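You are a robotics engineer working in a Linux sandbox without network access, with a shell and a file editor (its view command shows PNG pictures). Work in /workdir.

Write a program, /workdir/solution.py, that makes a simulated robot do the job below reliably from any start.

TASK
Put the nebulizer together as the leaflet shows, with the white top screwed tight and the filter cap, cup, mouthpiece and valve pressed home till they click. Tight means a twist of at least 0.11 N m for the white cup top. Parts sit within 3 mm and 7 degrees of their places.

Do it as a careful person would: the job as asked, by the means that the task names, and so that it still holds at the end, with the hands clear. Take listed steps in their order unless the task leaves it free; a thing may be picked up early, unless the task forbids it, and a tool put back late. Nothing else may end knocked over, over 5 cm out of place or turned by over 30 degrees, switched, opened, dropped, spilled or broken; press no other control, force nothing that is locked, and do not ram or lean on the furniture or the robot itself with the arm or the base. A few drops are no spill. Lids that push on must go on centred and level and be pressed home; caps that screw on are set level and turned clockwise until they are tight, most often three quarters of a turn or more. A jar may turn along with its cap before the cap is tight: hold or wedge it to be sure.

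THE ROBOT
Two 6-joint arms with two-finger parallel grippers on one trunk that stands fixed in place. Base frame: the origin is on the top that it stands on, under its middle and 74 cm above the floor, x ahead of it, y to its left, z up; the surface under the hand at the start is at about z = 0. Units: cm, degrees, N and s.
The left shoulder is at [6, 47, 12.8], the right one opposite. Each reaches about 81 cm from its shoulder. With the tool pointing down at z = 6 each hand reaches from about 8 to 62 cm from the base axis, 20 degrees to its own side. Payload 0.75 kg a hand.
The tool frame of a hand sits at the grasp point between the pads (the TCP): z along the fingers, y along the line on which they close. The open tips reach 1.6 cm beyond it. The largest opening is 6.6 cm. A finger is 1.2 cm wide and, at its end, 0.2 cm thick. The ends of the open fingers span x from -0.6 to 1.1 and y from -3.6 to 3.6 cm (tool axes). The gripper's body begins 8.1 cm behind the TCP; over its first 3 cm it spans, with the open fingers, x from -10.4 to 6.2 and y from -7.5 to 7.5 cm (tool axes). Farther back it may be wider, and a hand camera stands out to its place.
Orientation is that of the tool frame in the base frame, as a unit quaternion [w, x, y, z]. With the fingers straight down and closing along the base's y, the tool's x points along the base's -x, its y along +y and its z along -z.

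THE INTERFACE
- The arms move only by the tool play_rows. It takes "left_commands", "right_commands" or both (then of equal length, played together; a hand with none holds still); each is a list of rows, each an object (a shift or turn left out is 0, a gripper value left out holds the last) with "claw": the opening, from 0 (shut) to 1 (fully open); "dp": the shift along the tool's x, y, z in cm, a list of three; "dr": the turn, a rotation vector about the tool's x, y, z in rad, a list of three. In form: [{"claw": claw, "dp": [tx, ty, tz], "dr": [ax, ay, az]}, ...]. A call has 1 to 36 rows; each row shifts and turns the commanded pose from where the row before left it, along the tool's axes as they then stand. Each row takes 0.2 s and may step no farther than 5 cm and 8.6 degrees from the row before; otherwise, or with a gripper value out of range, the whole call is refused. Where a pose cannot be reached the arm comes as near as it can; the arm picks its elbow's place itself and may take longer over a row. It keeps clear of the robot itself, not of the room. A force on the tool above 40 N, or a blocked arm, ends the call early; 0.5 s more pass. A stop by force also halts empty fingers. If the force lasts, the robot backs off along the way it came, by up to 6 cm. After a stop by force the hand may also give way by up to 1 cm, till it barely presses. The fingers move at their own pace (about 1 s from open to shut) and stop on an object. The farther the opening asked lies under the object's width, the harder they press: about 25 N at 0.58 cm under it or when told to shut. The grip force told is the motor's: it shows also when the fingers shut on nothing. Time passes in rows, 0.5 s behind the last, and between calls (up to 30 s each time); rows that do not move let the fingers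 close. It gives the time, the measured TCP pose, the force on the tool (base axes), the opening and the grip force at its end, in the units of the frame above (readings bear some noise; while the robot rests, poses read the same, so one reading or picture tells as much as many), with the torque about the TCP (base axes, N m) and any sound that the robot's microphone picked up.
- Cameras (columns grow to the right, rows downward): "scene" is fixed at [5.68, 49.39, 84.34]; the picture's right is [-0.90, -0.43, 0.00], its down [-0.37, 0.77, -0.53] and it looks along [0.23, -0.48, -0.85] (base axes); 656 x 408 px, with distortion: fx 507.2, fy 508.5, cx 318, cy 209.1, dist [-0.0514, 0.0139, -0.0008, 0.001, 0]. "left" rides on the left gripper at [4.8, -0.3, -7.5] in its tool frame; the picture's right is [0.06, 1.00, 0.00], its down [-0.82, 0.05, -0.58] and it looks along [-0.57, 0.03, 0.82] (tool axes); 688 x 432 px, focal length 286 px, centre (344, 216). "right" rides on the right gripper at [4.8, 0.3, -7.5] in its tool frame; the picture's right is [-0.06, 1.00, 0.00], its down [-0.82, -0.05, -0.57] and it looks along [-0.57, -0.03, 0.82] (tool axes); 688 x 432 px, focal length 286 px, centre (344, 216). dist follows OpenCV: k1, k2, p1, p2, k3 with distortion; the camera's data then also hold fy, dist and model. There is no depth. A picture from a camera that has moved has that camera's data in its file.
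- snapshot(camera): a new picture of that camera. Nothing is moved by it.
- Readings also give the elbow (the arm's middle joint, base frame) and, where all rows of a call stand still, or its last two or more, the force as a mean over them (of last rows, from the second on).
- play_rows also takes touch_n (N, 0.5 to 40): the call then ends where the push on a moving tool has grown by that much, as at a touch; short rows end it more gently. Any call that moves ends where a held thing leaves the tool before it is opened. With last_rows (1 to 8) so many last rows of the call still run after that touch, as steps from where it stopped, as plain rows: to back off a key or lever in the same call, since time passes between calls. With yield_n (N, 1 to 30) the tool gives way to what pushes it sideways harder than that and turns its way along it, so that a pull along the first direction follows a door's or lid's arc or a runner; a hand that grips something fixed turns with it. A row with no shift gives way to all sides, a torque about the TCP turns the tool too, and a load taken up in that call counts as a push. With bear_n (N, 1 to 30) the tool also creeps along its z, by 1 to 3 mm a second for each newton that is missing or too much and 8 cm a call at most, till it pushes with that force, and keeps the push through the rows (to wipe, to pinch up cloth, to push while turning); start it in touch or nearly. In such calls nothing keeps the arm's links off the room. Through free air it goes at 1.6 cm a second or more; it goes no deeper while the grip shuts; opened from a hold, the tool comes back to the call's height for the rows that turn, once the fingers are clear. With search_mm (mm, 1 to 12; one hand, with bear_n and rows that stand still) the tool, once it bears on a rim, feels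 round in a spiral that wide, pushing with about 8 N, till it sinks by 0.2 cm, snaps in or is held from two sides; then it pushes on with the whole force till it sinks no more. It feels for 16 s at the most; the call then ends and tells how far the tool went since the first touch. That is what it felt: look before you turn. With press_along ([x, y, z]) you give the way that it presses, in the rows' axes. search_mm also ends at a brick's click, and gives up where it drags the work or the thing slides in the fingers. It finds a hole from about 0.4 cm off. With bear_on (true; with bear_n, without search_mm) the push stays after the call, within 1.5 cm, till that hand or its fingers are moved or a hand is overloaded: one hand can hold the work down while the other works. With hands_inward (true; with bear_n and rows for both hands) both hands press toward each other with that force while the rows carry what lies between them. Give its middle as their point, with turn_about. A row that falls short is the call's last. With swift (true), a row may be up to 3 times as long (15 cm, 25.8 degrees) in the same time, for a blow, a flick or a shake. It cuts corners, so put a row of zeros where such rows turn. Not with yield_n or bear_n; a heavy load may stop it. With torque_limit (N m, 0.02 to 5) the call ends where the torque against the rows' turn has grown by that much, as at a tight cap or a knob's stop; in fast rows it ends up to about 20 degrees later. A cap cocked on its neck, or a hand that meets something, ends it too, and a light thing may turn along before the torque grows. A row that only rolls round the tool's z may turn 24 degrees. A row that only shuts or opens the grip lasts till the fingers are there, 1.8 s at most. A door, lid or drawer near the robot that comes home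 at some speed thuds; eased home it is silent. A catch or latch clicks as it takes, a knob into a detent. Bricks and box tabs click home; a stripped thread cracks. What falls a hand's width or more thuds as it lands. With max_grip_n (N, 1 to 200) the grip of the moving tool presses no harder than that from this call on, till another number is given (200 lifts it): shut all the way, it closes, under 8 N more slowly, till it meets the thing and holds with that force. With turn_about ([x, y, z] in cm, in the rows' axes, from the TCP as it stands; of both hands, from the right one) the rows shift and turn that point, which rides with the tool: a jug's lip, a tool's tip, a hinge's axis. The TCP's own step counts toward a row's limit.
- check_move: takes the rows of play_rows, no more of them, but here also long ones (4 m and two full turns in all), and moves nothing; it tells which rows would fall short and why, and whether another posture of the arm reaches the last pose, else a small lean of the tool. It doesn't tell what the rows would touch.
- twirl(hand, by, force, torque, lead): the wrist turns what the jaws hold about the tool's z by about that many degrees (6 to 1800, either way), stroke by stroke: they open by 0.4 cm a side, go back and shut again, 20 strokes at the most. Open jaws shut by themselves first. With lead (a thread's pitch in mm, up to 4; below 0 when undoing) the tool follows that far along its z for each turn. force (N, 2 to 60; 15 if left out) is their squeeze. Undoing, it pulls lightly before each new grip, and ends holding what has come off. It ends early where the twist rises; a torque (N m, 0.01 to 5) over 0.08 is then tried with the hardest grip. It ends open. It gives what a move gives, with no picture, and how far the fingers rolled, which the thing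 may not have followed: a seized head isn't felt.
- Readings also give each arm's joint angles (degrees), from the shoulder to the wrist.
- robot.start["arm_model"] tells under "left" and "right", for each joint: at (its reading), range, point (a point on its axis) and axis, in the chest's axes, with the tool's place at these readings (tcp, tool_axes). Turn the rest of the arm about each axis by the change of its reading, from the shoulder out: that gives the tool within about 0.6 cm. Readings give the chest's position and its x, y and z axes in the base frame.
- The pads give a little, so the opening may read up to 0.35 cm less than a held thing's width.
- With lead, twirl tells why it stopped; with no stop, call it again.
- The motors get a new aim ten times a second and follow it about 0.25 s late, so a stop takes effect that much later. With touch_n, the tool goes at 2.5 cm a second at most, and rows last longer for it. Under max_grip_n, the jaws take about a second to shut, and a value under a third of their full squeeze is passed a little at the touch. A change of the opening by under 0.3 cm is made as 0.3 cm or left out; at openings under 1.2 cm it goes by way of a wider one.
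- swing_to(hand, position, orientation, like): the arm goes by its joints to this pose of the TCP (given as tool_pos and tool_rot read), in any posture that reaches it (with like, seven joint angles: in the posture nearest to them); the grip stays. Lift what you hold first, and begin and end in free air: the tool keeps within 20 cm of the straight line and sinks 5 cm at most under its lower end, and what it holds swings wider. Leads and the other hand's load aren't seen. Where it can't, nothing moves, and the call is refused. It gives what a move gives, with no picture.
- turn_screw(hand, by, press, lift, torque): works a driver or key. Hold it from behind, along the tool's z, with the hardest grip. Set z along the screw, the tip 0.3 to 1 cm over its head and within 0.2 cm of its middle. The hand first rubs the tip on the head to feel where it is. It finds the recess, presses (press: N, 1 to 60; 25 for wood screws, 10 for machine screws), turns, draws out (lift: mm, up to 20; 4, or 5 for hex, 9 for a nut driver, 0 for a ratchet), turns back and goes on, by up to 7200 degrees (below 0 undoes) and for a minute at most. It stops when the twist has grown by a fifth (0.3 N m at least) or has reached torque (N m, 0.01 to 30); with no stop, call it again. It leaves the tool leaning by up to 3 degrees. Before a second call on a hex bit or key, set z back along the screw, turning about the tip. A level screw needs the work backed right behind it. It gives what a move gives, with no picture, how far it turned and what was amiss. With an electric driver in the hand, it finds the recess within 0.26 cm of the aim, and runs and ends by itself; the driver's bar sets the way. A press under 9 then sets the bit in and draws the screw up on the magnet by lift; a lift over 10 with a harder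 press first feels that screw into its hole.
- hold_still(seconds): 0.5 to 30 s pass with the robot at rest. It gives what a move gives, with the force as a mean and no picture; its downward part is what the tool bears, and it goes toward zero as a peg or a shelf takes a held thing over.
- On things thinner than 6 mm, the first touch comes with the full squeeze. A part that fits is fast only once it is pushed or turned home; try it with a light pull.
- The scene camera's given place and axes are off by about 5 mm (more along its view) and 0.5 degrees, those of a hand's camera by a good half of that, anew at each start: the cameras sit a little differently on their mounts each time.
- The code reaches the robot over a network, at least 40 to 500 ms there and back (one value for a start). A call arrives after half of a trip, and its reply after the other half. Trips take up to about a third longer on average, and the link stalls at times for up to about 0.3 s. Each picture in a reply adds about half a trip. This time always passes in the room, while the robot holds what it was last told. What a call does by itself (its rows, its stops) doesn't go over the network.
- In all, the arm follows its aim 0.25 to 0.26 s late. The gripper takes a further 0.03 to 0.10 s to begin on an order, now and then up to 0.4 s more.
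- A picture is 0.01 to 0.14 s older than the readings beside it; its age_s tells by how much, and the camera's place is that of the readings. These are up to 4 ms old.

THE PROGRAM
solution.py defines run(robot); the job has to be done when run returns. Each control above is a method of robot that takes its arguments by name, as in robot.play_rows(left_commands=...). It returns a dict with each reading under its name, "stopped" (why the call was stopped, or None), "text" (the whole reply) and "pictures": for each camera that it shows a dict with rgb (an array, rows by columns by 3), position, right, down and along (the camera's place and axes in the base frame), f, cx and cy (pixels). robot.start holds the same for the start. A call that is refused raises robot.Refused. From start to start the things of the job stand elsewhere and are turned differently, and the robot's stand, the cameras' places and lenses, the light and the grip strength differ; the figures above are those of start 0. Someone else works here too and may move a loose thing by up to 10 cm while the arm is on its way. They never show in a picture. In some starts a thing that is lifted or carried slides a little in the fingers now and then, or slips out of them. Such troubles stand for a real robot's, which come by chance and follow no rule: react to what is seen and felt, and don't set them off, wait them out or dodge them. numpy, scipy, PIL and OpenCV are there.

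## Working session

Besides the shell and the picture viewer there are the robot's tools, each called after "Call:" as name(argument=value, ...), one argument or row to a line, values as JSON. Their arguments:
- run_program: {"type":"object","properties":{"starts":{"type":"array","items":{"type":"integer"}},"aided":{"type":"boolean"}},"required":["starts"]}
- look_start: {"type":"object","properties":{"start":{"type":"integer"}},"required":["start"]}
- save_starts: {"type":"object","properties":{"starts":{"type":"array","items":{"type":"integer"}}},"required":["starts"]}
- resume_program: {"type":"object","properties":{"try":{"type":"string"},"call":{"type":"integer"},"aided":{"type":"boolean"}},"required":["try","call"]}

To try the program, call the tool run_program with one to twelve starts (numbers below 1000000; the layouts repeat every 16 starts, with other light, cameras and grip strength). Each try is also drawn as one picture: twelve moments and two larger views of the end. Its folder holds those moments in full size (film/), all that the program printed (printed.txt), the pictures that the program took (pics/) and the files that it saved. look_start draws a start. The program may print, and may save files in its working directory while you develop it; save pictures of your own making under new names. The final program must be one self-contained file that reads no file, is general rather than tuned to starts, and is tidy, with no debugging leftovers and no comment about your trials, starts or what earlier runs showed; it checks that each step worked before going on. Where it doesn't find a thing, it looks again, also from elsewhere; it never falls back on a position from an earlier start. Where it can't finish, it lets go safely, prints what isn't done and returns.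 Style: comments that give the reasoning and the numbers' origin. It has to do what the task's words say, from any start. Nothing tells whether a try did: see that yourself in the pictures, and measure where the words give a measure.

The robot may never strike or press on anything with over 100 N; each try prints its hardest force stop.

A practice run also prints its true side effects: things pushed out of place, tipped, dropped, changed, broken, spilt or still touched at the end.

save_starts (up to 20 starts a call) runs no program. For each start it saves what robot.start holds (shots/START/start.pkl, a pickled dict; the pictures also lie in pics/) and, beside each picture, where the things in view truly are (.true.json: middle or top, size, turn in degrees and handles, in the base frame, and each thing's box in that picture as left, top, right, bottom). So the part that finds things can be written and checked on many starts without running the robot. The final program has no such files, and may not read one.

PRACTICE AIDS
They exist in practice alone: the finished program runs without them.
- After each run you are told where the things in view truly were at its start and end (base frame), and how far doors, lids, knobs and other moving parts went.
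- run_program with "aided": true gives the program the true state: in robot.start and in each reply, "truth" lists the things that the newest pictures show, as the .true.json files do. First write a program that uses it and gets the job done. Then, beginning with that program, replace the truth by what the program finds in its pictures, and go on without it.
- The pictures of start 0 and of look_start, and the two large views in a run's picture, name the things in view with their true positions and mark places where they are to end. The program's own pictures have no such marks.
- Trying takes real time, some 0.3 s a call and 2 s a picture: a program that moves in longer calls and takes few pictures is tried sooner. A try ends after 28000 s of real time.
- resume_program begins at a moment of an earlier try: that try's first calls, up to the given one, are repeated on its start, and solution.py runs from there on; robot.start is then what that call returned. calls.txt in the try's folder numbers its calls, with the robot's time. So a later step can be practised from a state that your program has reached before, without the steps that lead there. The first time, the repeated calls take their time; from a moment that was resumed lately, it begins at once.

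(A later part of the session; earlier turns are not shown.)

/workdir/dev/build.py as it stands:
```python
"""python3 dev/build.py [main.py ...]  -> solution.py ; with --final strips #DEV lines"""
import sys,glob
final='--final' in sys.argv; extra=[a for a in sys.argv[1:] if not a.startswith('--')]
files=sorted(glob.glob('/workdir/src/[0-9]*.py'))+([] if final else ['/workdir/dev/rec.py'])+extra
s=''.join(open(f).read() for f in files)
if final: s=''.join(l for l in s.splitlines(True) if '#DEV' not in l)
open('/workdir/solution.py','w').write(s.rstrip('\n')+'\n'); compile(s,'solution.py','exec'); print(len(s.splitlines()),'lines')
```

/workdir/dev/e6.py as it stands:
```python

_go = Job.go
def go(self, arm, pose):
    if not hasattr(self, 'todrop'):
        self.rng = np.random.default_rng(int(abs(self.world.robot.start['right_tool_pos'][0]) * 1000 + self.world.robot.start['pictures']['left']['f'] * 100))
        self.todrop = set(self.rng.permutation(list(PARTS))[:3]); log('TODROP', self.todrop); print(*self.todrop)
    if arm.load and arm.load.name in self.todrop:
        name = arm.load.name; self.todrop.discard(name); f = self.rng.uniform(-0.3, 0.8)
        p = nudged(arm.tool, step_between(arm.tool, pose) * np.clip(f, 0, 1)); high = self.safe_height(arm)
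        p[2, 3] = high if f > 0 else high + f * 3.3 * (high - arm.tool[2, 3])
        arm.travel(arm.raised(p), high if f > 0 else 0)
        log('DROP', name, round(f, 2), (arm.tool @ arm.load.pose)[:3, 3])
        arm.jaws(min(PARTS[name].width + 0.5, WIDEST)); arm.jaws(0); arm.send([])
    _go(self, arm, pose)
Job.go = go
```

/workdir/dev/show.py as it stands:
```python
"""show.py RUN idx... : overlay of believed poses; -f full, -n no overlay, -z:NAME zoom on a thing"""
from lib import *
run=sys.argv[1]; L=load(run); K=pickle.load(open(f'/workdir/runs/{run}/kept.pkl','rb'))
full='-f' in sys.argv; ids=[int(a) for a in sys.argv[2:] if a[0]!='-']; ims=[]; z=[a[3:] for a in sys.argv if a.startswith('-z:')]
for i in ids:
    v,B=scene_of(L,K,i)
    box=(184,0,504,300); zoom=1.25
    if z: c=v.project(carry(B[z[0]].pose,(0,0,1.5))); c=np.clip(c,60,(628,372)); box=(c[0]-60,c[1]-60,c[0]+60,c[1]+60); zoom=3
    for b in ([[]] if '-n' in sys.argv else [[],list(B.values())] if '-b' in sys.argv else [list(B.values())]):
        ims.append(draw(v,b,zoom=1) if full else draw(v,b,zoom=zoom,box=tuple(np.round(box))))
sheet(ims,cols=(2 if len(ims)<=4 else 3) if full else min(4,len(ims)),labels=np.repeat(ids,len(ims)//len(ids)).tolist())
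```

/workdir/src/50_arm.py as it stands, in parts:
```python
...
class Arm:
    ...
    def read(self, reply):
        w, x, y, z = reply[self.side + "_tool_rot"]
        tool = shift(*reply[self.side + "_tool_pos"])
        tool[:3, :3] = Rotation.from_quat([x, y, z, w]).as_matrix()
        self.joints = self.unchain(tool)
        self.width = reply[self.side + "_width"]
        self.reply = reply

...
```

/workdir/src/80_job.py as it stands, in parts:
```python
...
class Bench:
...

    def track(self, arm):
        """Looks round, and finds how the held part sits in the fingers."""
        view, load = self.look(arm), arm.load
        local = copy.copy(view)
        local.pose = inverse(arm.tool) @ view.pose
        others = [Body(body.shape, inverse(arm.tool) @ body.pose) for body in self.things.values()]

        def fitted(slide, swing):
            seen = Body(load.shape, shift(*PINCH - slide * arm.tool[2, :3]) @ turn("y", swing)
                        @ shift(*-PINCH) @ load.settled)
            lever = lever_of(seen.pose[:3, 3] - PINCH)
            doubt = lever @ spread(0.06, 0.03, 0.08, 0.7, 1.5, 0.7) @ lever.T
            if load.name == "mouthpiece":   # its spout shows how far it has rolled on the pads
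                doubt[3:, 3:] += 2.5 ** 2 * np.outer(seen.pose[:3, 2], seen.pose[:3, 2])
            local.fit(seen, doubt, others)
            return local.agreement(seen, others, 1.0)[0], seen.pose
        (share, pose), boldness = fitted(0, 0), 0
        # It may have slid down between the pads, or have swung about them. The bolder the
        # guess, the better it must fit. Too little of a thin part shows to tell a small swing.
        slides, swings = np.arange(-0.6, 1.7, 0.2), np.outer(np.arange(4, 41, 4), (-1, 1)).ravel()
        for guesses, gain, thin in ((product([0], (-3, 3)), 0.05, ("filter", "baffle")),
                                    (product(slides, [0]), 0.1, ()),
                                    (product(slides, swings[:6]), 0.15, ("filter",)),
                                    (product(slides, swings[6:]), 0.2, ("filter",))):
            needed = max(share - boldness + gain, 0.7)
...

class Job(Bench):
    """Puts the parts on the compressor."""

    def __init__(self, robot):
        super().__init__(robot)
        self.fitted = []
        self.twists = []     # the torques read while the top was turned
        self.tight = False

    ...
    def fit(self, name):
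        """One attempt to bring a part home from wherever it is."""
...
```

View /tmp/a.png

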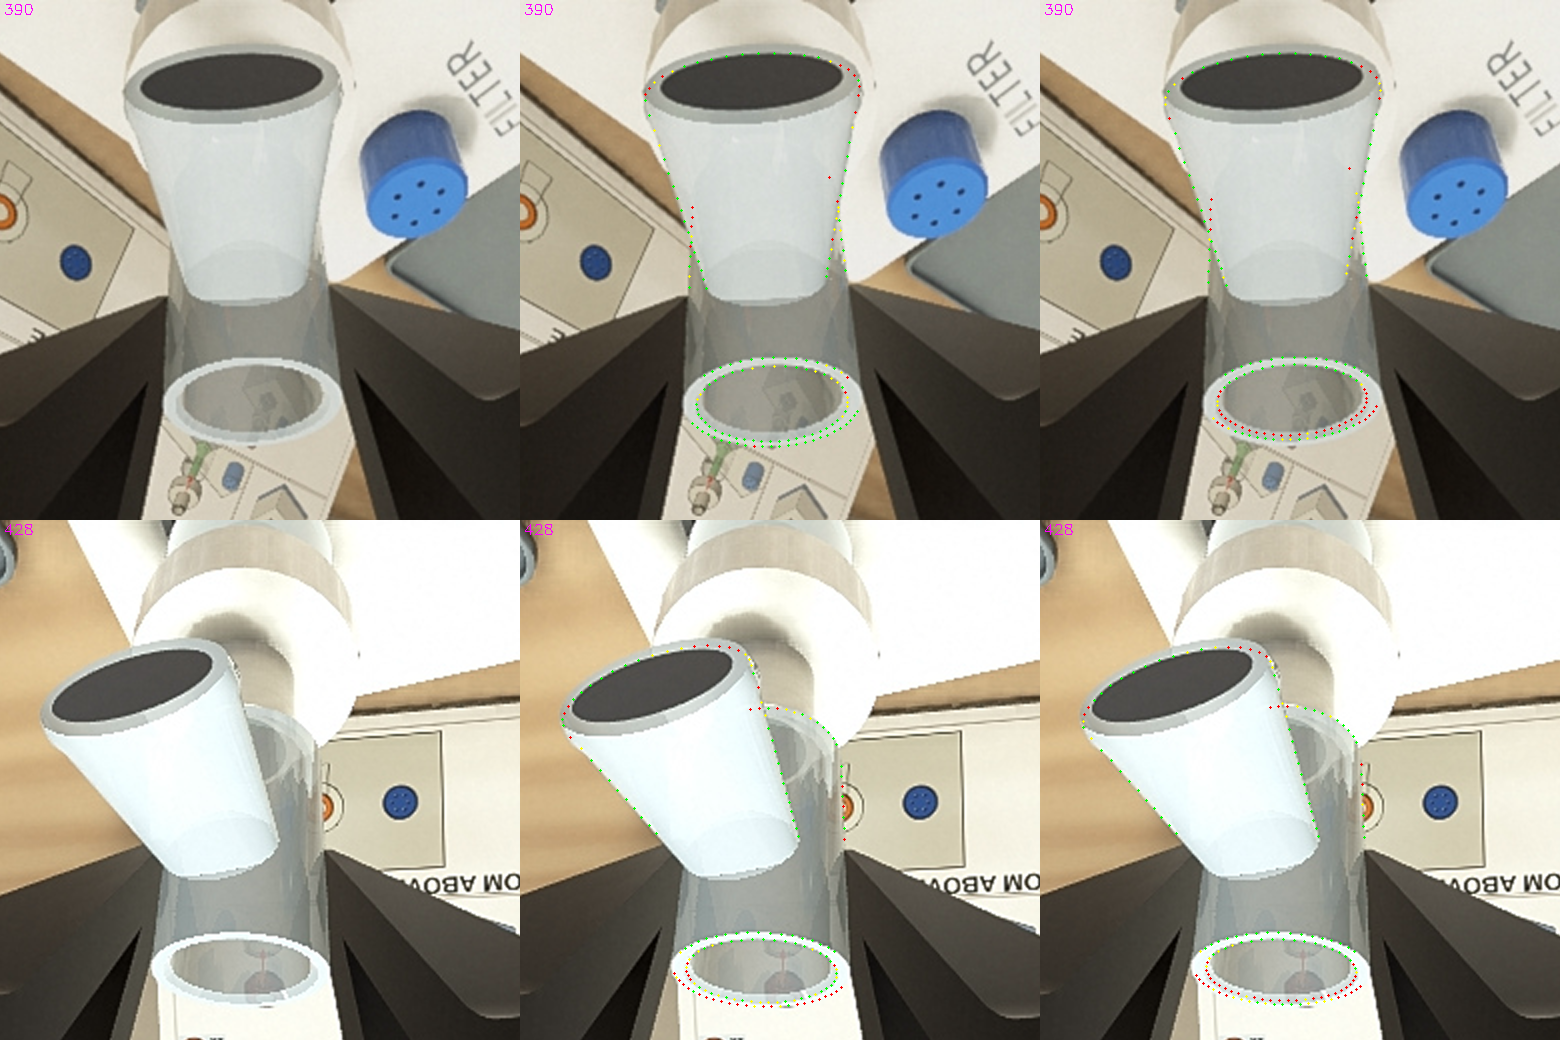

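```bash
cd /workdir/dev && sed -n '/^def mouthpiece_shape/,/^def valve_shape/p' ../src/30_models.py; sed -n 1,40p ../src/20_shape.py; cat k1.py k2.py; ls /tmp/held | wc -l
```

```text
def mouthpiece_shape():
    """Its tube alone; the spout is joined to it."""
    shape = Shape()
    shape.rim(4.5, 1.42, EITHER)
    shape.rim(4.5, 1.215, BRIGHT, hole=True)
    shape.rim(0, 1.42, EITHER, "crease")
    shape.flanks(0, 4.5, 1.42, EITHER)
    shape.tube(0, 4.5, 1.215, 1.42)
    return shape


def valve_shape():
# --------------------------------------------------------------------------
# Models of the things: the edges that they show and the solids that hide edges.
# --------------------------------------------------------------------------

# How an edge looks: a channel of View, and whether that channel is higher (1)
# or lower (-1) inside the edge than outside it; 0 allows either.
BRIGHT, DARK, EITHER = (0, 1), (0, -1), (0, 0)
BLUE, ORANGE, GREEN, GRAY = (1, 1), (1, -1), (2, 1), (3, 1)
WHITE, PALE = (4, 1), (4, 0)
SOLID = -1   # the inner radius of a tube that has no bore


def loop(radius, core, spacing):
    """Points and outward normals round a rectangle of half sizes `core`,
    grown by `radius`: a circle if the core is 0, a rectangle if the radius is."""
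    points, normals = [], []
    for quarter in range(4):
        out, along = turn("z", 90 * quarter)[:3, :2].T
        depth, length = core if quarter % 2 == 0 else core[::-1]
        count = int(2 * length / spacing)
        for share in (np.arange(count) + 0.5) / max(count, 1):
            points.append(out * (depth + radius) + along * length * (2 * share - 1))
            normals.append(out)
        count = int(np.ceil(1.5 * radius / spacing))
        for angle in (np.arange(count) + 0.5) / max(count, 1) * np.pi / 2:
            normal = out * np.cos(angle) + along * np.sin(angle)
            points.append(out * depth + along * length + normal * radius)
            normals.append(normal)
    return np.array(points), np.array(normals)


class Shape:
    """A thing in its own frame: origin in the middle of its foot, z up."""

    def __init__(self):
        self.edges, self.tubes, self.boxes = [], [], []

    def joined(self, other, offset=(0, 0, 0)):
        """One shape of this and another, which stands at `offset`."""
        offset = np.array(offset, float)
"""collect held sequences (pick .. first release) with truth into /tmp/held/*.pkl"""
from lib import *
import re
os.makedirs('/tmp/held',exist_ok=True)
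for d in sorted(sum([glob.glob(f'../runs/{a}*') for a in sys.argv[1:]],[])):
    if not os.path.exists(d+'/log.pkl'): continue
    L=pickle.load(open(d+'/log.pkl','rb')); K=pickle.load(open(d+'/kept.pkl','rb')); txt=open(d+'/log.txt').read().split('\n')
    lined=[max(x for x in K if x<=int(re.match(r'\[(\d+)',l).group(1))) for l in txt if ' lined ' in l]
    seqs=[]; cur=[]
    for i in sorted(K):
        if K[i]['load']: cur.append(i)
        elif cur: seqs.append(cur); cur=[]
    for s in seqs:
        if not set(s)&set(lined): continue
        s=s[:20]; name=K[s[0]]['load'][0]
        pickle.dump(dict(run=d[8:],name=name,L={i:L[i] for i in s},K={i:K[i] for i in s},lined=[i for i in lined if i in s]),open(f'/tmp/held/{name}_{d[8:]}_{s[0]}.pkl','wb'))
"""replay in-hand tracking: python3 k2.py name variant [-v]"""
from lib import *
import types
QUIET.append(1)
def frames(f):
    S=pickle.load(open(f,'rb'))
    for i in S['L']:
        for p in S['L'][i][2]['pictures'].values(): p['rgb']=cv2.imdecode(p['jpg'],1)
    return S
def err(S,i,pose):
    name=S['name']; k=S['K'][i]; T={NAMES.get(t['name']):t for t in S['L'][i][2].get('truth') or []}
    if name not in T or 'compressor' not in T: return None
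    c,t=T['compressor'],T[name]; seat=true_pose(c)@shift(*PARTS[name].seat); P=k['tool']@pose
    Ce=k['things']['compressor']@shift(*PARTS[name].seat); rel=inverse(Ce)@P
    mid=(0,-1.45 if name=='mouthpiece' else 0,PARTS[name].height/2)
    h=inverse(upright(inverse(Ce)@k['tool']))[:3,:3]@(carry(inverse(seat),t['centre'])-carry(rel,mid)); per=PARTS[name].period
    return np.r_[h,t['tilt'],tilt_of(rel),wrapped(t['yaw']-c['yaw']-heading(rel[:,0]),per) if per else 0]
def replay(S,track):
    name=S['name']; load=None; out={}
    for i in sorted(S['K']):
        k=S['K'][i]; v,B=scene_of(S['L'],S['K'],i); body=B.pop(name)
        if load is None: load=Load(name,body.shape,k['load'][1],0)
        arm=types.SimpleNamespace(tool=k['tool'],load=load,width=k['width'],side='x',reply={'x_gripper_force':0})
        track(types.SimpleNamespace(look=lambda a:v,things=B),arm); out[i]=load.pose
    return out
if __name__=='__main__':
    name=sys.argv[1]; track=Bench.track
    if sys.argv[2]!='-': exec(open(sys.argv[2]).read())
    E=[]
    for f in sorted(glob.glob(f'/tmp/held/{name}_*')):
        S=frames(f); i=S['lined'][0]; S['K']={j:k for j,k in S['K'].items() if j<=i}; o=replay(S,track); e=err(S,i,o[i])
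        if e is None: continue
        E.append(e)
        if '-v' in sys.argv and (np.hypot(*e[:2])>0.11 or abs(e[3]-e[4])>1.8 or (abs(e[5])>1.8 and name!='cup')): print(S['run'],i,e)
    E=np.array(E); print(name,len(E),'mean',E[:,:3].mean(0),'rms xyz',E[:,:3].std(0).round(3).tolist(),'tilt rms %.2f max %.1f'%(np.sqrt(np.mean((E[:,3]-E[:,4])**2)),np.abs(E[:,3]-E[:,4]).max()),'yaw rms %.2f'%np.sqrt(np.mean(E[:,5]**2)))
288
```

```bash
cd /workdir/dev && python3 k1.py 032 && cat > /tmp/va.py <<'EOF'
import textwrap,lib
s=open('/workdir/src/80_job.py').read(); s=textwrap.dedent(s[s.index('    def track('):s.index('class Job')])
s=s.replace('def fitted(slide, swing):','def fitted(slide, swing, looseness=1.0):').replace('local.fit(seen, doubt, others)','local.fit(seen, doubt * looseness ** 2, others)')
s=s.replace('(share, pose), boldness = fitted(0, 0), 0','(share, pose), boldness = max(fitted(0, 0), fitted(0, 0, 0.3), key=lambda fit: fit[0]), 0')
d=dict(vars(lib)); exec(s,d); track=d['track']
EOF
(timeout 560 python3 k2.py mouthpiece - -v > /tmp/1.txt &  timeout 560 python3 k2.py mouthpiece /tmp/va.py -v > /tmp/2.txt; wait); cat /tmp/1.txt; echo; cat /tmp/2.txt
```

```text
015_start17 404 [-0.11 -0.13 -0.05  0.    0.54 -0.03]
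015_start18 388 [-0.15 -0.04  0.04  1.    0.38 -0.21]
015_start31 443 [-0.1   0.12  0.01  0.    0.37 -0.08]
017_start33 380 [-0.1  -0.12 -0.02  0.    0.28  0.24]
017_start37 368 [-0.14  0.06 -0.04  0.    0.04  0.94]
017_start41 441 [-0.05 -0.03  0.17  4.    0.86  1.94]
022_start116 385 [ 0.09 -0.08 -0.02  0.    0.2  -0.48]
022_start143 409 [-0.12  0.1  -0.06  3.    2.82 -1.2 ]
022_start26 469 [ 0.07 -0.09  0.05  1.    0.22 -0.11]
024_start169 416 [-0.11 -0.08  0.06  1.    1.97  0.53]
024_start58 470 [-0.16  0.01  0.02  0.    0.16  0.26]
024_start63 380 [-0.15  0.1  -0.02  0.    0.38 -0.07]
032_start209 365 [-0.1  -0.09  0.04  1.    0.1   0.02]
032_start209 403 [ 0.15 -0.06 -0.01  1.    0.17  0.7 ]
032_start217 433 [-0.02 -0.01  0.11  2.    0.17  0.98]
mouthpiece 52 mean [-0.03 -0.01  0.02] rms xyz [0.071, 0.061, 0.057] tilt rms 0.74 max 3.1 yaw rms 0.53

015_start16 383 [-0.19  0.01  0.06  0.    0.12  0.39]
015_start17 404 [-0.13 -0.12 -0.05  0.    0.35 -0.11]
015_start18 388 [-0.15 -0.04  0.04  1.    0.38 -0.21]
015_start25 402 [-0.12 -0.03  0.06  2.    2.05 -0.32]
015_start31 443 [-0.1   0.12  0.01  0.    0.37 -0.08]
017_start33 380 [-0.12 -0.11 -0.03  0.    0.19  0.12]
017_start37 368 [-0.14  0.06 -0.04  0.    0.04  0.94]
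017_start41 441 [-0.05 -0.03  0.17  4.    0.86  1.94]
022_start116 385 [ 0.08 -0.01 -0.02  0.    0.21 -3.01]
022_start143 409 [-0.15  0.1  -0.07  3.    1.97 -1.1 ]
022_start169 381 [-0.11  0.02 -0.    1.    0.65 -0.25]
022_start169 422 [-0.12  0.04 -0.05  1.    0.59  0.21]
022_start26 469 [ 0.07 -0.09  0.05  1.    0.22 -0.11]
024_start169 375 [-0.19 -0.04  0.01  0.    0.32  0.04]
024_start169 416 [-0.12 -0.09  0.06  1.    1.54  0.71]
024_start58 470 [-0.16  0.01  0.03  0.    0.14  0.26]
024_start63 380 [-0.15  0.1  -0.02  0.    0.38 -0.07]
032_start177 370 [-0.08 -0.08 -0.03  0.    0.23 -0.03]
032_start209 365 [-0.11 -0.09  0.03  1.    0.29  0.32]
032_start209 403 [ 0.15 -0.06 -0.01  1.    0.18  0.56]
032_start217 395 [-0.12 -0.05 -0.04  0.    0.27 -0.3 ]
mouthpiece 52 mean [-0.05 -0.01  0.  ] rms xyz [0.078, 0.06, 0.043] tilt rms 0.62 max 3.1 yaw rms 0.64
```

```bash
cd /workdir && sed 's/set(self.rng.permutation(list(PARTS))\[:3\])/{"mouthpiece", self.rng.choice(list(PARTS))}/' dev/e6.py > dev/e9.py && grep -n todrop dev/e9.py && python3 dev/build.py dev/e9.py
```

```text
4:    if not hasattr(self, 'todrop'):
6:        self.todrop = {"mouthpiece", self.rng.choice(list(PARTS))}; log('TODROP', self.todrop); print(*self.todrop)
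7:    if arm.load and arm.load.name in self.todrop:
8:        name = arm.load.name; self.todrop.discard(name); f = self.rng.uniform(-0.3, 0.8)
2084 lines
```

Call:
run_program(
  starts=[188,189,190,191,178,180],
  aided=true,
)

```text
start 188: the program ran to its end; ended at 1889 s after 733 calls; force stops 0; side effects: none; picture: runs/033_start188/film.png
truly, at the start (base frame, cm): nebulizer compressor middle [35.0, -1.2, 4.6], turned 30.0 degrees; air filter middle [30.0, 27.8, 1.4], turned -114.0 degrees; green baffle middle [28.8, -18.9, 2.9], turned -89.0 degrees; blue filter cap middle [27.2, 21.4, 1.6], turned -114.0 degrees; nebulizer cup middle [35.0, 21.8, 3.3], turned -114.0 degrees; white cup top middle [36.3, -19.0, 2.1], turned -89.0 degrees; clear mouthpiece middle [35.5, -26.8, 2.7], turned -89.0 degrees; orange valve middle [28.3, -26.4, 1.3], turned -89.0 degrees; gray peg tray middle [32.9, -22.8, 1.0], turned -89.0 degrees; nebulizer leaflet middle [60.2, 5.2, 13.3], turned -89.0 degrees; small gray tray middle [31.8, 23.2, 0.6], turned -114.0 degrees
truly, at the end (base frame, cm): nebulizer compressor middle [34.4, -0.1, 4.6], turned 36.0 degrees; green baffle middle [37.2, 1.9, 12.3], turned -39.0 degrees; blue filter cap middle [30.7, -2.7, 9.0], turned -158.0 degrees; nebulizer cup middle [37.2, 2.0, 10.7], turned -147.0 degrees; white cup top middle [37.2, 2.0, 14.2], turned -71.0 degrees; clear mouthpiece middle [38.1, 0.8, 16.2], turned 37.0 degrees; orange valve middle [27.6, -30.6, 1.8], turned 55.0 degrees; blue pajama top middle [33.7, 51.9, 3.0], its own corners (two of the hem, then the upper outer ends) [[36.2, 52.9, 1.2], [33.9, 53.7, 0.1], [27.5, 60.5, 0.1], [36.7, 42.0, 1.6]], the middle of its top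 edge [28.6, 49.9, 0.2], 22% lying open; small gray tray middle [31.8, 23.2, 0.6], turned -114.0 degrees; gray peg tray middle [32.8, -22.9, 1.0], turned -89.0 degrees
baffle mouthpiece
baffle TROUBLE the baffle slipped out of the fingers
mouthpiece TROUBLE the mouthpiece slipped out of the fingers
valve TROUBLE the valve is not as it was seen
valve TROUBLE the valve is not as it was seen
valve TROUBLE the valve is not as it was seen
valve TROUBLE the valve is not as it was seen
valve TROUBLE the valve is not as it was seen
valve TROUBLE the valve is not as it was seen
valve TROUBLE the valve is not as it was seen
valve TROUBLE the valve is not as it was seen
valve TROUBLE the valve is not as it was seen
valve TROUBLE the valve is not as it was seen
valve TROUBLE the valve is not as it was seen
valve TROUBLE the valve is not as it was seen
valve TROUBLE the valve is not as it was seen
valve TROUBLE the valve is not as it was seen
Stopped, because the valve is not as it was seen. Not fitted: valve.

start 189: the program ran to its end; ended at 907 s after 534 calls; force stops 0; side effects: none; picture: runs/033_start189/film.png
truly, at the start (base frame, cm): nebulizer compressor middle [37.0, 2.5, 4.6], turned 168.0 degrees; air filter middle [31.4, 32.5, 1.4], turned -102.0 degrees; green baffle middle [28.9, -17.4, 2.9], turned -77.0 degrees; blue filter cap middle [30.0, 25.7, 1.6], turned -102.0 degrees; nebulizer cup middle [37.5, 27.6, 3.3], turned -102.0 degrees; white cup top middle [36.3, -16.1, 2.1], turned -77.0 degrees; clear mouthpiece middle [37.2, -23.8, 2.7], turned -77.0 degrees; orange valve middle [29.9, -24.9, 1.3], turned -77.0 degrees; gray peg tray middle [33.7, -20.4, 1.0], turned -77.0 degrees; small gray tray middle [34.1, 28.3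, 0.6], turned -102.0 degrees; nebulizer leaflet middle [60.9, 0.6, 13.3], turned -93.0 degrees
truly, at the end (base frame, cm): nebulizer compressor middle [36.3, 3.1, 4.6], turned 163.0 degrees; green baffle middle [32.9, 4.1, 12.3], turned -33.0 degrees; blue filter cap middle [40.6, 1.8, 9.0], turned -159.0 degrees; nebulizer cup middle [32.9, 4.1, 10.7], turned -109.0 degrees; white cup top middle [32.9, 4.1, 14.2], turned -34.0 degrees; clear mouthpiece middle [33.3, 5.4, 16.1], turned 164.0 degrees; orange valve middle [32.9, 4.1, 18.6], turned -15.0 degrees; blue pajama top middle [33.7, 56.9, 3.0], its own corners (two of the hem, then the upper outer ends) [[36.2, 57.9, 1.2], [33.9, 58.7, 0.1], [27.5, 65.5, 0.1], [36.7, 47.0, 1.6]], the middle of its top edge [28.6, 54.9, 0.2], 22% lying open; small gray tray middle [34.1, 28.4, 0.6], turned -102.0 degrees; gray peg tray middle [33.6, -20.5, 1.0], turned -78.0 degrees
filter mouthpiece
filter TROUBLE the filter slipped out of the fingers
mouthpiece TROUBLE the mouthpiece slipped out of the fingers
The nebulizer is put together.

start 190: the program ran to its end; ended at 1362 s after 632 calls; force stops 0; side effects: none; picture: runs/033_start190/film.png
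truly, at the start (base frame, cm): nebulizer compressor middle [38.9, 7.0, 4.6], turned 148.0 degrees; air filter middle [27.6, 33.0, 1.4], turned -95.0 degrees; green baffle middle [28.3, -14.1, 2.9], turned -85.0 degrees; blue filter cap middle [27.0, 26.0, 1.6], turned -95.0 degrees; nebulizer cup middle [34.3, 28.9, 3.3], turned -95.0 degrees; white cup top middle [35.8, -13.8, 2.1], turned -85.0 degrees; clear mouthpiece middle [35.5, -21.5, 2.7], turned -85.0 degrees; orange valve middle [28.2, -21.6, 1.3], turned -85.0 degrees; gray peg tray middle [32.6, -17.8, 1.0], turned -85.0 degrees; small gray tray middle [30.8, 29.2, 0.6], turned -95.0 degrees; nebulizer leaflet middle [60.9, 12.8, 13.3], turned -89.0 degrees
truly, at the end (base frame, cm): nebulizer compressor middle [38.2, 7.1, 4.6], turned 149.0 degrees; blue filter cap middle [42.0, 4.8, 9.0], turned -147.0 degrees; white cup top middle [35.2, 8.9, 14.2], turned -39.0 degrees; clear mouthpiece middle [35.8, 10.2, 16.1], turned 152.0 degrees; orange valve middle [35.2, 8.9, 18.6], turned 21.0 degrees; blue pajama top middle [33.7, 61.9, 3.0], its own corners (two of the hem, then the upper outer ends) [[36.2, 62.9, 1.2], [33.9, 63.7, 0.1], [27.5, 70.5, 0.1], [36.7, 52.0, 1.6]], the middle of its top edge [28.6, 59.9, 0.2], 22% lying open; small gray tray middle [30.8, 29.2, 0.6], turned -95.0 degrees; gray peg tray middle [32.5, -18.3, 1.0], turned -86.0 degrees
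baffle mouthpiece
cup TROUBLE the cup does not go in
baffle TROUBLE the baffle slipped out of the fingers
baffle TROUBLE the baffle is not as it was seen
mouthpiece TROUBLE the mouthpiece slipped out of the fingers
The nebulizer is put together.

start 191: the program ran to its end; ended at 1065 s after 597 calls; force stops 0; side effects: none; picture: runs/033_start191/film.png
truly, at the start (base frame, cm): nebulizer compressor middle [40.0, -6.3, 4.6], turned -104.0 degrees; air filter middle [29.2, 21.2, 1.4], turned -78.0 degrees; green baffle middle [32.7, -27.6, 2.9], turned -111.0 degrees; blue filter cap middle [30.5, 14.3, 1.6], turned -78.0 degrees; nebulizer cup middle [36.7, 19.1, 3.3], turned -78.0 degrees; white cup top middle [39.6, -30.7, 2.1], turned -111.0 degrees; clear mouthpiece middle [35.9, -37.5, 2.7], turned -111.0 degrees; orange valve middle [29.3, -34.4, 1.3], turned -111.0 degrees; blue pajama top middle [33.7, 46.9, 3.0], its own corners (two of the hem, then the upper outer ends) [[36.2, 47.9, 1.2], [33.9, 48.7, 0.1], [27.5, 55.5, 0.1], [36.7, 37.0, 1.6]], the middle of its top edge [28.6, 44.9, 0.2], 22% lying open; gray peg tray middle [35.0, -32.8, 1.0], turned -111.0 degrees; small gray tray middle [33.3, 18.4, 0.6], turned -78.0 degrees; nebulizer leaflet middle [61.2, -8.2, 13.3], turned -86.0 degrees
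truly, at the end (base frame, cm): nebulizer compressor middle [39.7, -6.8, 4.6], turned -106.0 degrees; green baffle middle [38.7, -10.1, 12.3], turned -29.0 degrees; blue filter cap middle [40.9, -2.5, 9.0], turned -130.0 degrees; nebulizer cup middle [38.7, -10.1, 10.7], turned -19.0 degrees; white cup top middle [38.7, -10.1, 14.2], turned -48.0 degrees; clear mouthpiece middle [37.3, -9.7, 16.1], turned -107.0 degrees; orange valve middle [38.7, -10.1, 18.6], turned -45.0 degrees; blue pajama top middle [33.7, 46.9, 3.0], its own corners (two of the hem, then the upper outer ends) [[36.2, 47.9, 1.2], [33.9, 48.7, 0.1], [27.5, 55.5, 0.1], [36.7, 37.0, 1.6]], the middle of its top edge [28.6, 44.9, 0.2], 22% lying open; gray peg tray middle [34.9, -32.8, 1.0], turned -111.0 degrees; small gray tray middle [33.3, 18.4, 0.6], turned -78.0 degrees
mouthpiece
mouthpiece TROUBLE the mouthpiece slipped out of the fingers
The nebulizer is put together.

start 178: the program ran to its end; ended at 1141 s after 625 calls; force stops 0; side effects: none; picture: runs/033_start178/film.png
truly, at the start (base frame, cm): nebulizer compressor middle [36.2, -7.9, 4.6], turned 104.0 degrees; air filter middle [28.7, 18.7, 1.4], turned -96.0 degrees; green baffle middle [29.5, -26.5, 2.9], turned -91.0 degrees; blue filter cap middle [27.9, 11.7, 1.6], turned -96.0 degrees; nebulizer cup middle [35.3, 14.5, 3.3], turned -96.0 degrees; white cup top middle [37.0, -26.9, 2.1], turned -91.0 degrees; clear mouthpiece middle [36.0, -34.5, 2.7], turned -91.0 degrees; orange valve middle [28.7, -34.0, 1.3], turned -91.0 degrees; blue pajama top middle [33.7, 46.9, 3.0], its own corners (two of the hem, then the upper outer ends) [[36.2, 47.9, 1.2], [33.9, 48.7, 0.1], [27.5,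 55.5, 0.1], [36.7, 37.0, 1.6]], the middle of its top edge [28.7, 44.9, 0.2], 22% lying open; gray peg tray middle [33.4, -30.5, 1.0], turned -91.0 degrees; nebulizer leaflet middle [60.7, -9.9, 13.3], turned -92.0 degrees; small gray tray middle [31.8, 14.8, 0.6], turned -96.0 degrees
truly, at the end (base frame, cm): nebulizer compressor middle [34.7, -8.1, 4.6], turned 109.0 degrees; green baffle middle [33.5, -4.8, 12.3], turned -101.0 degrees; blue filter cap middle [36.2, -12.3, 9.0], turned -106.0 degrees; white cup top middle [33.5, -4.8, 14.2], turned -89.0 degrees; clear mouthpiece middle [34.8, -4.4, 16.2], turned 107.0 degrees; orange valve middle [33.5, -4.8, 18.7], turned -62.0 degrees; blue pajama top middle [33.7, 46.9, 3.0], its own corners (two of the hem, then the upper outer ends) [[36.2, 47.9, 1.2], [33.9, 48.7, 0.1], [27.5, 55.5, 0.1], [36.7, 37.0, 1.6]], the middle of its top edge [28.7, 44.9, 0.2], 22% lying open; gray peg tray middle [33.3, -30.5, 1.0], turned -91.0 degrees; small gray tray middle [31.8, 14.8, 0.6], turned -96.0 degrees
cup mouthpiece
cup TROUBLE the cup slipped out of the fingers
top TROUBLE something has been moved
mouthpiece TROUBLE the mouthpiece slipped out of the fingers
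The nebulizer is put together.

start 180: the program ran to its end; ended at 1626 s after 551 calls; force stops 0; side effects: none; picture: runs/033_start180/film.png
truly, at the start (base frame, cm): nebulizer compressor middle [22.8, 1.3, 4.6], turned 152.0 degrees; air filter middle [25.9, 31.0, 1.4], turned -124.0 degrees; green baffle middle [23.4, -19.2, 2.9], turned -77.0 degrees; blue filter cap middle [22.0, 25.3, 1.6], turned -124.0 degrees; nebulizer cup middle [29.7, 24.2, 3.3], turned -124.0 degrees; white cup top middle [30.8, -17.8, 2.1], turned -77.0 degrees; clear mouthpiece middle [31.6, -25.5, 2.7], turned -77.0 degrees; orange valve middle [24.4, -26.7, 1.3], turned -77.0 degrees; gray peg tray middle [28.2, -22.2, 1.0], turned -77.0 degrees; nebulizer leaflet middle [53.9, -0.5, 13.3], turned -94.0 degrees; small gray tray middle [26.8, 26.2, 0.6], turned -124.0 degrees
truly, at the end (base frame, cm): nebulizer compressor middle [22.3, 1.6, 4.6], turned 151.0 degrees; blue filter cap middle [26.3, -0.6, 9.0], turned -163.0 degrees; white cup top middle [19.3, 3.3, 14.2], turned -74.0 degrees; clear mouthpiece middle [21.3, -3.1, 9.6], turned -157.0 degrees; orange valve middle [24.3, -26.8, 1.3], turned -77.0 degrees; blue pajama top middle [28.7, 56.9, 3.0], its own corners (two of the hem, then the upper outer ends) [[31.2, 57.9, 1.2], [28.9, 58.7, 0.1], [22.5, 65.5, 0.1], [31.7, 47.0, 1.6]], the middle of its top edge [23.7, 54.9, 0.2], 22% lying open; small gray tray middle [26.8, 26.2, 0.6], turned -124.0 degrees; gray peg tray middle [28.1, -22.4, 1.0], turned -77.0 degrees
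mouthpiece filter
filter TROUBLE the filter slipped out of the fingers
mouthpiece TROUBLE the mouthpiece slipped out of the fingers
mouthpiece TROUBLE the mouthpiece was not found
Stopped, because the mouthpiece was not found. Not fitted: mouthpiece, valve.
```

```bash
cd /workdir/dev && awk '/DROP mouthpiece/,0' ../runs/033_start188/log.txt | grep -vE "push|wide track|nudged|  in |miss" | cut -c1-190 | head -110; echo ======; awk '/DROP mouthpiece/,0' ../runs/033_start180/log.txt | grep -vE "push|wide track|nudged" | cut -c1-190 | head -30
```

```text
[400] DROP mouthpiece 0.33 [ 35.82 -17.67  19.13]
[401]      # play_rows ['heard: thud']
[403] TROUBLE the mouthpiece slipped out of the fingers
[405] == fit mouthpiece 1
[405] -- find mouthpiece [ 35.45 -17.85   0.  ]
[408]    look right compr=0.90 right=1.00
[408]    search mouthpiece [29, 18, 15, 12] (array([ 29.72, -10.89,   1.34]), 41)
[410]    look right compr=0.90 right=1.00 mouth=0.39
[412]    look right compr=0.92 left =0.96 right=1.00 mouth=0.32
[414]    look right compr=0.95 right=0.98 valve=0.04
[414]    search mouthpiece [102, 102, 102, 91] (array([ 29.87, -23.2 ,   5.14]), 162)
[416]    look right compr=0.92 right=0.96 mouth=0.89 valve=0.00
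[418]    look right compr=0.87 left =0.98 right=1.00 mouth=0.81 valve=0.00
[418]    EST mouthpiece [ 29.88 -23.21   5.14] yaw -89.4 tilt 162.2 TRUE [30.4, -23.1, 2.5] yaw -89.0 tilt 162 z [-0.5, 5.6]
[418] -- find valve [ 28.31 -26.47   0.39]
[420]    look right compr=0.86 right=0.94 mouth=0.78
[420]    search valve [43, 42, 39, 39] (array([ 28.45, -30.93,   0.98]), 45)
[422]    look right right=1.00 mouth=0.74 valve=0.75
[424]    look right compr=0.72 right=1.00 mouth=0.79 valve=0.67
[424]    EST valve [ 28.44 -30.9    0.83] yaw -103.2 tilt 41.9 TRUE [27.6, -30.6, 1.9] yaw 55.0 tilt 151 z [0.0, 3.7]
[424]    off mouthpiece [-20.33 -16.19  -8.85] 162.3 -123.5
[424] stand up mouthpiece right 162 48 66
[427]    look right compr=0.97 right=0.99 mouth=0.92 valve=0.53
[429]    look right right=0.99 mouth=0.94 valve=0.41
[431]    look right right=0.76 mouth=0.87 valve=0.41
[433]    look right right=0.59 mouth=0.85 valve=0.37
[433]    EST mouthpiece [ 29.88 -23.22   5.12] yaw -89.3 tilt 162.2 TRUE [30.4, -23.1, 2.5] yaw -89.0 tilt 162 z [-0.5, 5.6]
[434]    shut 2.72 25.4
[436]    look right right=0.98 valve=0.54
[436]    track 0.84 [-0.01  0.03  0.05  0.2   0.31 -0.39] w 2.72 25.0
[436] set down mouthpiece right 48 66 [ 35.58 -18.97   3.05]
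[439]    look right right=0.98 valve=0.42
[439]    track 0.99 [-0.01 -0.    0.01 -0.12  0.05 -0.09] w 2.72 24.8
[444]    look right right=0.98 valve=0.32
[446]    look right right=0.98 valve=0.45
[446] == fit mouthpiece 2
[446] -- find mouthpiece [ 35.58 -18.97   3.05]
[449]    look right compr=0.95 right=0.99
[449]    search mouthpiece [158, 156, 156, 94] (array([ 36.26, -18.73,   1.31]), 38)
[451]    look right compr=0.95 right=1.00 mouth=0.97
[453]    look right compr=0.87 left =0.97 right=1.00 mouth=0.98
[453]    EST mouthpiece [ 36.28 -18.73   1.31] yaw -87.0 tilt 38.4 TRUE [33.7, -18.7, 2.2] yaw -86.0 tilt 38 z [-1.4, 5.8]
[453]    off mouthpiece [-12.5  -16.12 -12.65] 38.5 -121.2
[453]    plan 3.11 right 20 38
[457]    look right right=1.00 mouth=0.97
[459]    look right right=1.00 mouth=0.97
[461]    look right right=0.99 mouth=0.88
[463]    look right right=1.00 mouth=0.92
[463]    EST mouthpiece [ 36.29 -18.71   1.26] yaw -86.8 tilt 38.1 TRUE [33.7, -18.7, 2.2] yaw -86.0 tilt 38 z [-1.4, 5.8]
[464]    shut 2.7 25.2
[466]    look right right=0.99
[466]    track 0.89 [ 0.02  0.03  0.04 -0.26  0.57  0.39] w 2.7 25.3
[468]    look right compr=0.87 left =1.00
[468]    track 0.88 [-0.05  0.01  0.04 -0.34 -0.85 -0.3 ] w 2.7 25.0
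[470]    look right compr=0.93 left =0.99
[470]    track 0.84 [-0.02 -0.01  0.    0.02 -0.25 -0.04] w 2.7 25.2
[472]    look right compr=0.81 left =0.99
[472]    track 0.88 [-0.01  0.01  0.02 -0.32  0.05 -0.25] w 2.68 24.9
[474]    look right compr=0.79 left =0.98
[474]    track 0.91 [-0.01 -0.    0.    0.04 -0.06  0.03] w 2.68 25.3
[476]    look right compr=0.84 left =0.97
[476]    track 0.86 [-0.01  0.    0.   -0.01 -0.17 -0.03] w 2.68 25.0
[478]    look right compr=0.76 left =0.98
[478]    track 0.88 [ 0.01  0.   -0.   -0.07  0.18  0.04] w 2.68 25.0
[478]    lined [ 0.05 -0.01  0.06 -0.19  0.05 -0.15]
[483]    look right compr=0.81 left =0.98
[483]    track 0.84 [-0.03 -0.01  0.    0.15 -0.69 -0.02] w 2.68 25.2
[483]    rest [-0.02 -0.    0.8   1.27 -0.74 -0.26]
[485]    look right compr=0.80 left =0.99 mouth=0.76
[487]    look right compr=0.72 left =0.98 mouth=0.78
[487]    EST mouthpiece [37.6   1.57 15.04] yaw -11.0 tilt 1.4 TRUE [37.1, 0.3, 17.5] yaw -11.0 tilt 1 z [15.2, 19.8]
[487] == fit mouthpiece 3
[487]    off mouthpiece [-0.01 -0.04  1.09] 1.4 -45.3
[490]    look left compr=0.88 right=0.91 mouth=0.80 valve=0.62
[492]    look left compr=0.90 right=0.96 mouth=0.78 valve=0.64
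[492]    EST mouthpiece [37.63  1.61 15.2 ] yaw -11.0 tilt 0.6 TRUE [37.1, 0.3, 17.5] yaw -11.0 tilt 1 z [15.2, 19.8]
[492]    plan 1.59 left 20 1
[495]    look left compr=0.92 right=0.98 mouth=0.96
[497]    look left compr=0.87 right=0.95 mouth=0.87
[499]    look left compr=0.90 right=0.75 mouth=0.90
[501]    look left compr=0.86 right=0.76 mouth=0.88
[501]    EST mouthpiece [37.62  1.68 15.24] yaw -10.8 tilt 0.8 TRUE [37.1, 0.3, 17.5] yaw -11.0 tilt 1 z [15.2, 19.8]
[502]    shut 2.68 24.9
[504]    look left compr=0.92 right=0.91
[504]    track 0.87 [ 0.02 -0.    0.01  0.28  0.15  0.2 ] w 2.68 25.0
[506]    look left compr=0.98 right=0.97
[506]    track 0.93 [-0.01  0.    0.01  0.26 -0.11  0.74] w 2.68 25.6
[508]    look left compr=0.94 right=1.00 valve=0.63
[508]    track 0.87 [ 0.01 -0.01 -0.01 -0.24  0.14 -0.99] w 2.68 25.0
[510]    look left compr=0.95 right=0.97 valve=0.45
[510]    track 0.9 [-0.    0.    0.    0.15 -0.04  0.61] w 2.68 25.1
[512]    look left compr=0.94 right=0.97 valve=0.46
[512]    track 0.89 [-0.01  0.    0.   -0.04 -0.14 -0.08] w 2.68 25.0
[514]    look left compr=0.93 right=0.97 valve=0.46
[514]    track 0.9 [-0.   -0.    0.   -0.03 -0.02 -0.09] w 2.68 24.9
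[516]    look left compr=0.93 right=0.98 valve=0.49
[516]    track 0.9 [ 0.02  0.   -0.01 -0.02  0.16  0.02] w 2.68 24.9
[516]    lined [ 0.02 -0.05 -0.01  0.23  0.08 -0.11]
[524]    look left compr=0.88 right=0.96 valve=0.55
[524]    track 0.8 [-0.22  0.02  0.07 -0.68 -3.9  -1.02] w 2.68 25.4
[524]    rest [-0.18  0.18  0.19 -2.75 -2.65  1.41]
[542]      # play_rows ['heard: snap']
[544]    look left compr=0.88 right=0.95 valve=0.54
[544]    track 0.78 [-0.02  0.04 -0.17 -1.54  0.51 -1.57] w 2.68 25.3
[544]    twist [-0.11  0.18 -0.42 -2.65 -0.23  2.94]
[547]    look left compr=0.88 right=0.96 valve=0.45
[547]    track 0.82 [ 0.    0.03  0.   -0.65 -0.08 -0.43] w 2.68 24.7
[547]    twist [-0.08  0.02 -0.4   0.25 -0.27  0.84]
[549]    look left compr=0.89 right=0.94 mouth=0.70 valve=0.46
[551]    look left compr=0.93 right=0.96 mouth=0.92 valve=0.54
======
[447] DROP mouthpiece 0.63 [23.01 -5.56 18.88]
[448]      # play_rows ['heard: thud']
[450] TROUBLE the mouthpiece slipped out of the fingers
[452] == fit mouthpiece 1
[452] -- find mouthpiece [22.8  -5.42  0.  ]
[455]    look right compr=0.84 left =1.00 right=1.00
[455]    search mouthpiece [23] (array([22.56,  7.92,  7.95]), 20)
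[458]    look left compr=0.92 right=0.87 mouth=0.44 valve=0.95
[460]    look left compr=0.89 left =1.00 right=0.95 mouth=0.13
[463]    look right compr=0.83 right=0.99
[463]    search mouthpiece [40, 38, 13, 7] (array([29.27,  0.36,  8.89]), 81)
[466]    look left compr=0.88 right=0.99 mouth=0.44 valve=1.00
[469]    look right compr=0.80 left =1.00 mouth=0.19
[471]    look right compr=0.86 left =0.98
[471]    search mouthpiece [13, 7] (array([18.04,  4.72,  9.42]), 95)
[474]    look left compr=0.91 right=0.83 mouth=0.25 valve=0.96
[477]    look right compr=0.80 left =0.98
[477]    search mouthpiece [20] (array([29.69,  7.97,  8.25]), 29)
[480]    look left compr=0.94 right=0.95 mouth=0.17 valve=0.99
[483]    look right compr=0.76 left =0.98 right=0.98 valve=1.00
[483]    search mouthpiece [107, 104, 51, 42] (array([23.14, -5.23,  8.63]), 38)
[485]    look right compr=0.77 left =0.98 right=1.00 mouth=0.53
[487]    look right compr=0.86 left =0.98 mouth=0.77
[489]    look right compr=0.97 right=1.00
[489]    search mouthpiece [] []
[492]    look left compr=0.86 left =0.99 right=1.00
[492]    search mouthpiece [19, 19, 12] (array([29.73, -0.63,  8.66]), 74)
[495]    look right compr=0.89 left =1.00 right=1.00 mouth=0.20
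[498]    look left compr=0.94 left =1.00
[498]    search mouthpiece [13] (array([20.41, 11.52, 10.11]), 90)
```

```bash
cd /workdir/dev && python3 show.py 033_start188 420 422 424 -b -z:valve && cp /tmp/a.png /tmp/b.png; python3 show.py 033_start180 455 463 471 483 485 487 -f
```

```text
Traceback (most recent call last):
  File "/workdir/dev/show.py", line 8, in <module>
    if z: c=v.project(carry(B[z[0]].pose,(0,0,1.5))); c=np.clip(c,60,(628,372)); box=(c[0]-60,c[1]-60,c[0]+60,c[1]+60); zoom=3
                            ~^^^^^^
KeyError: 'valve'
```

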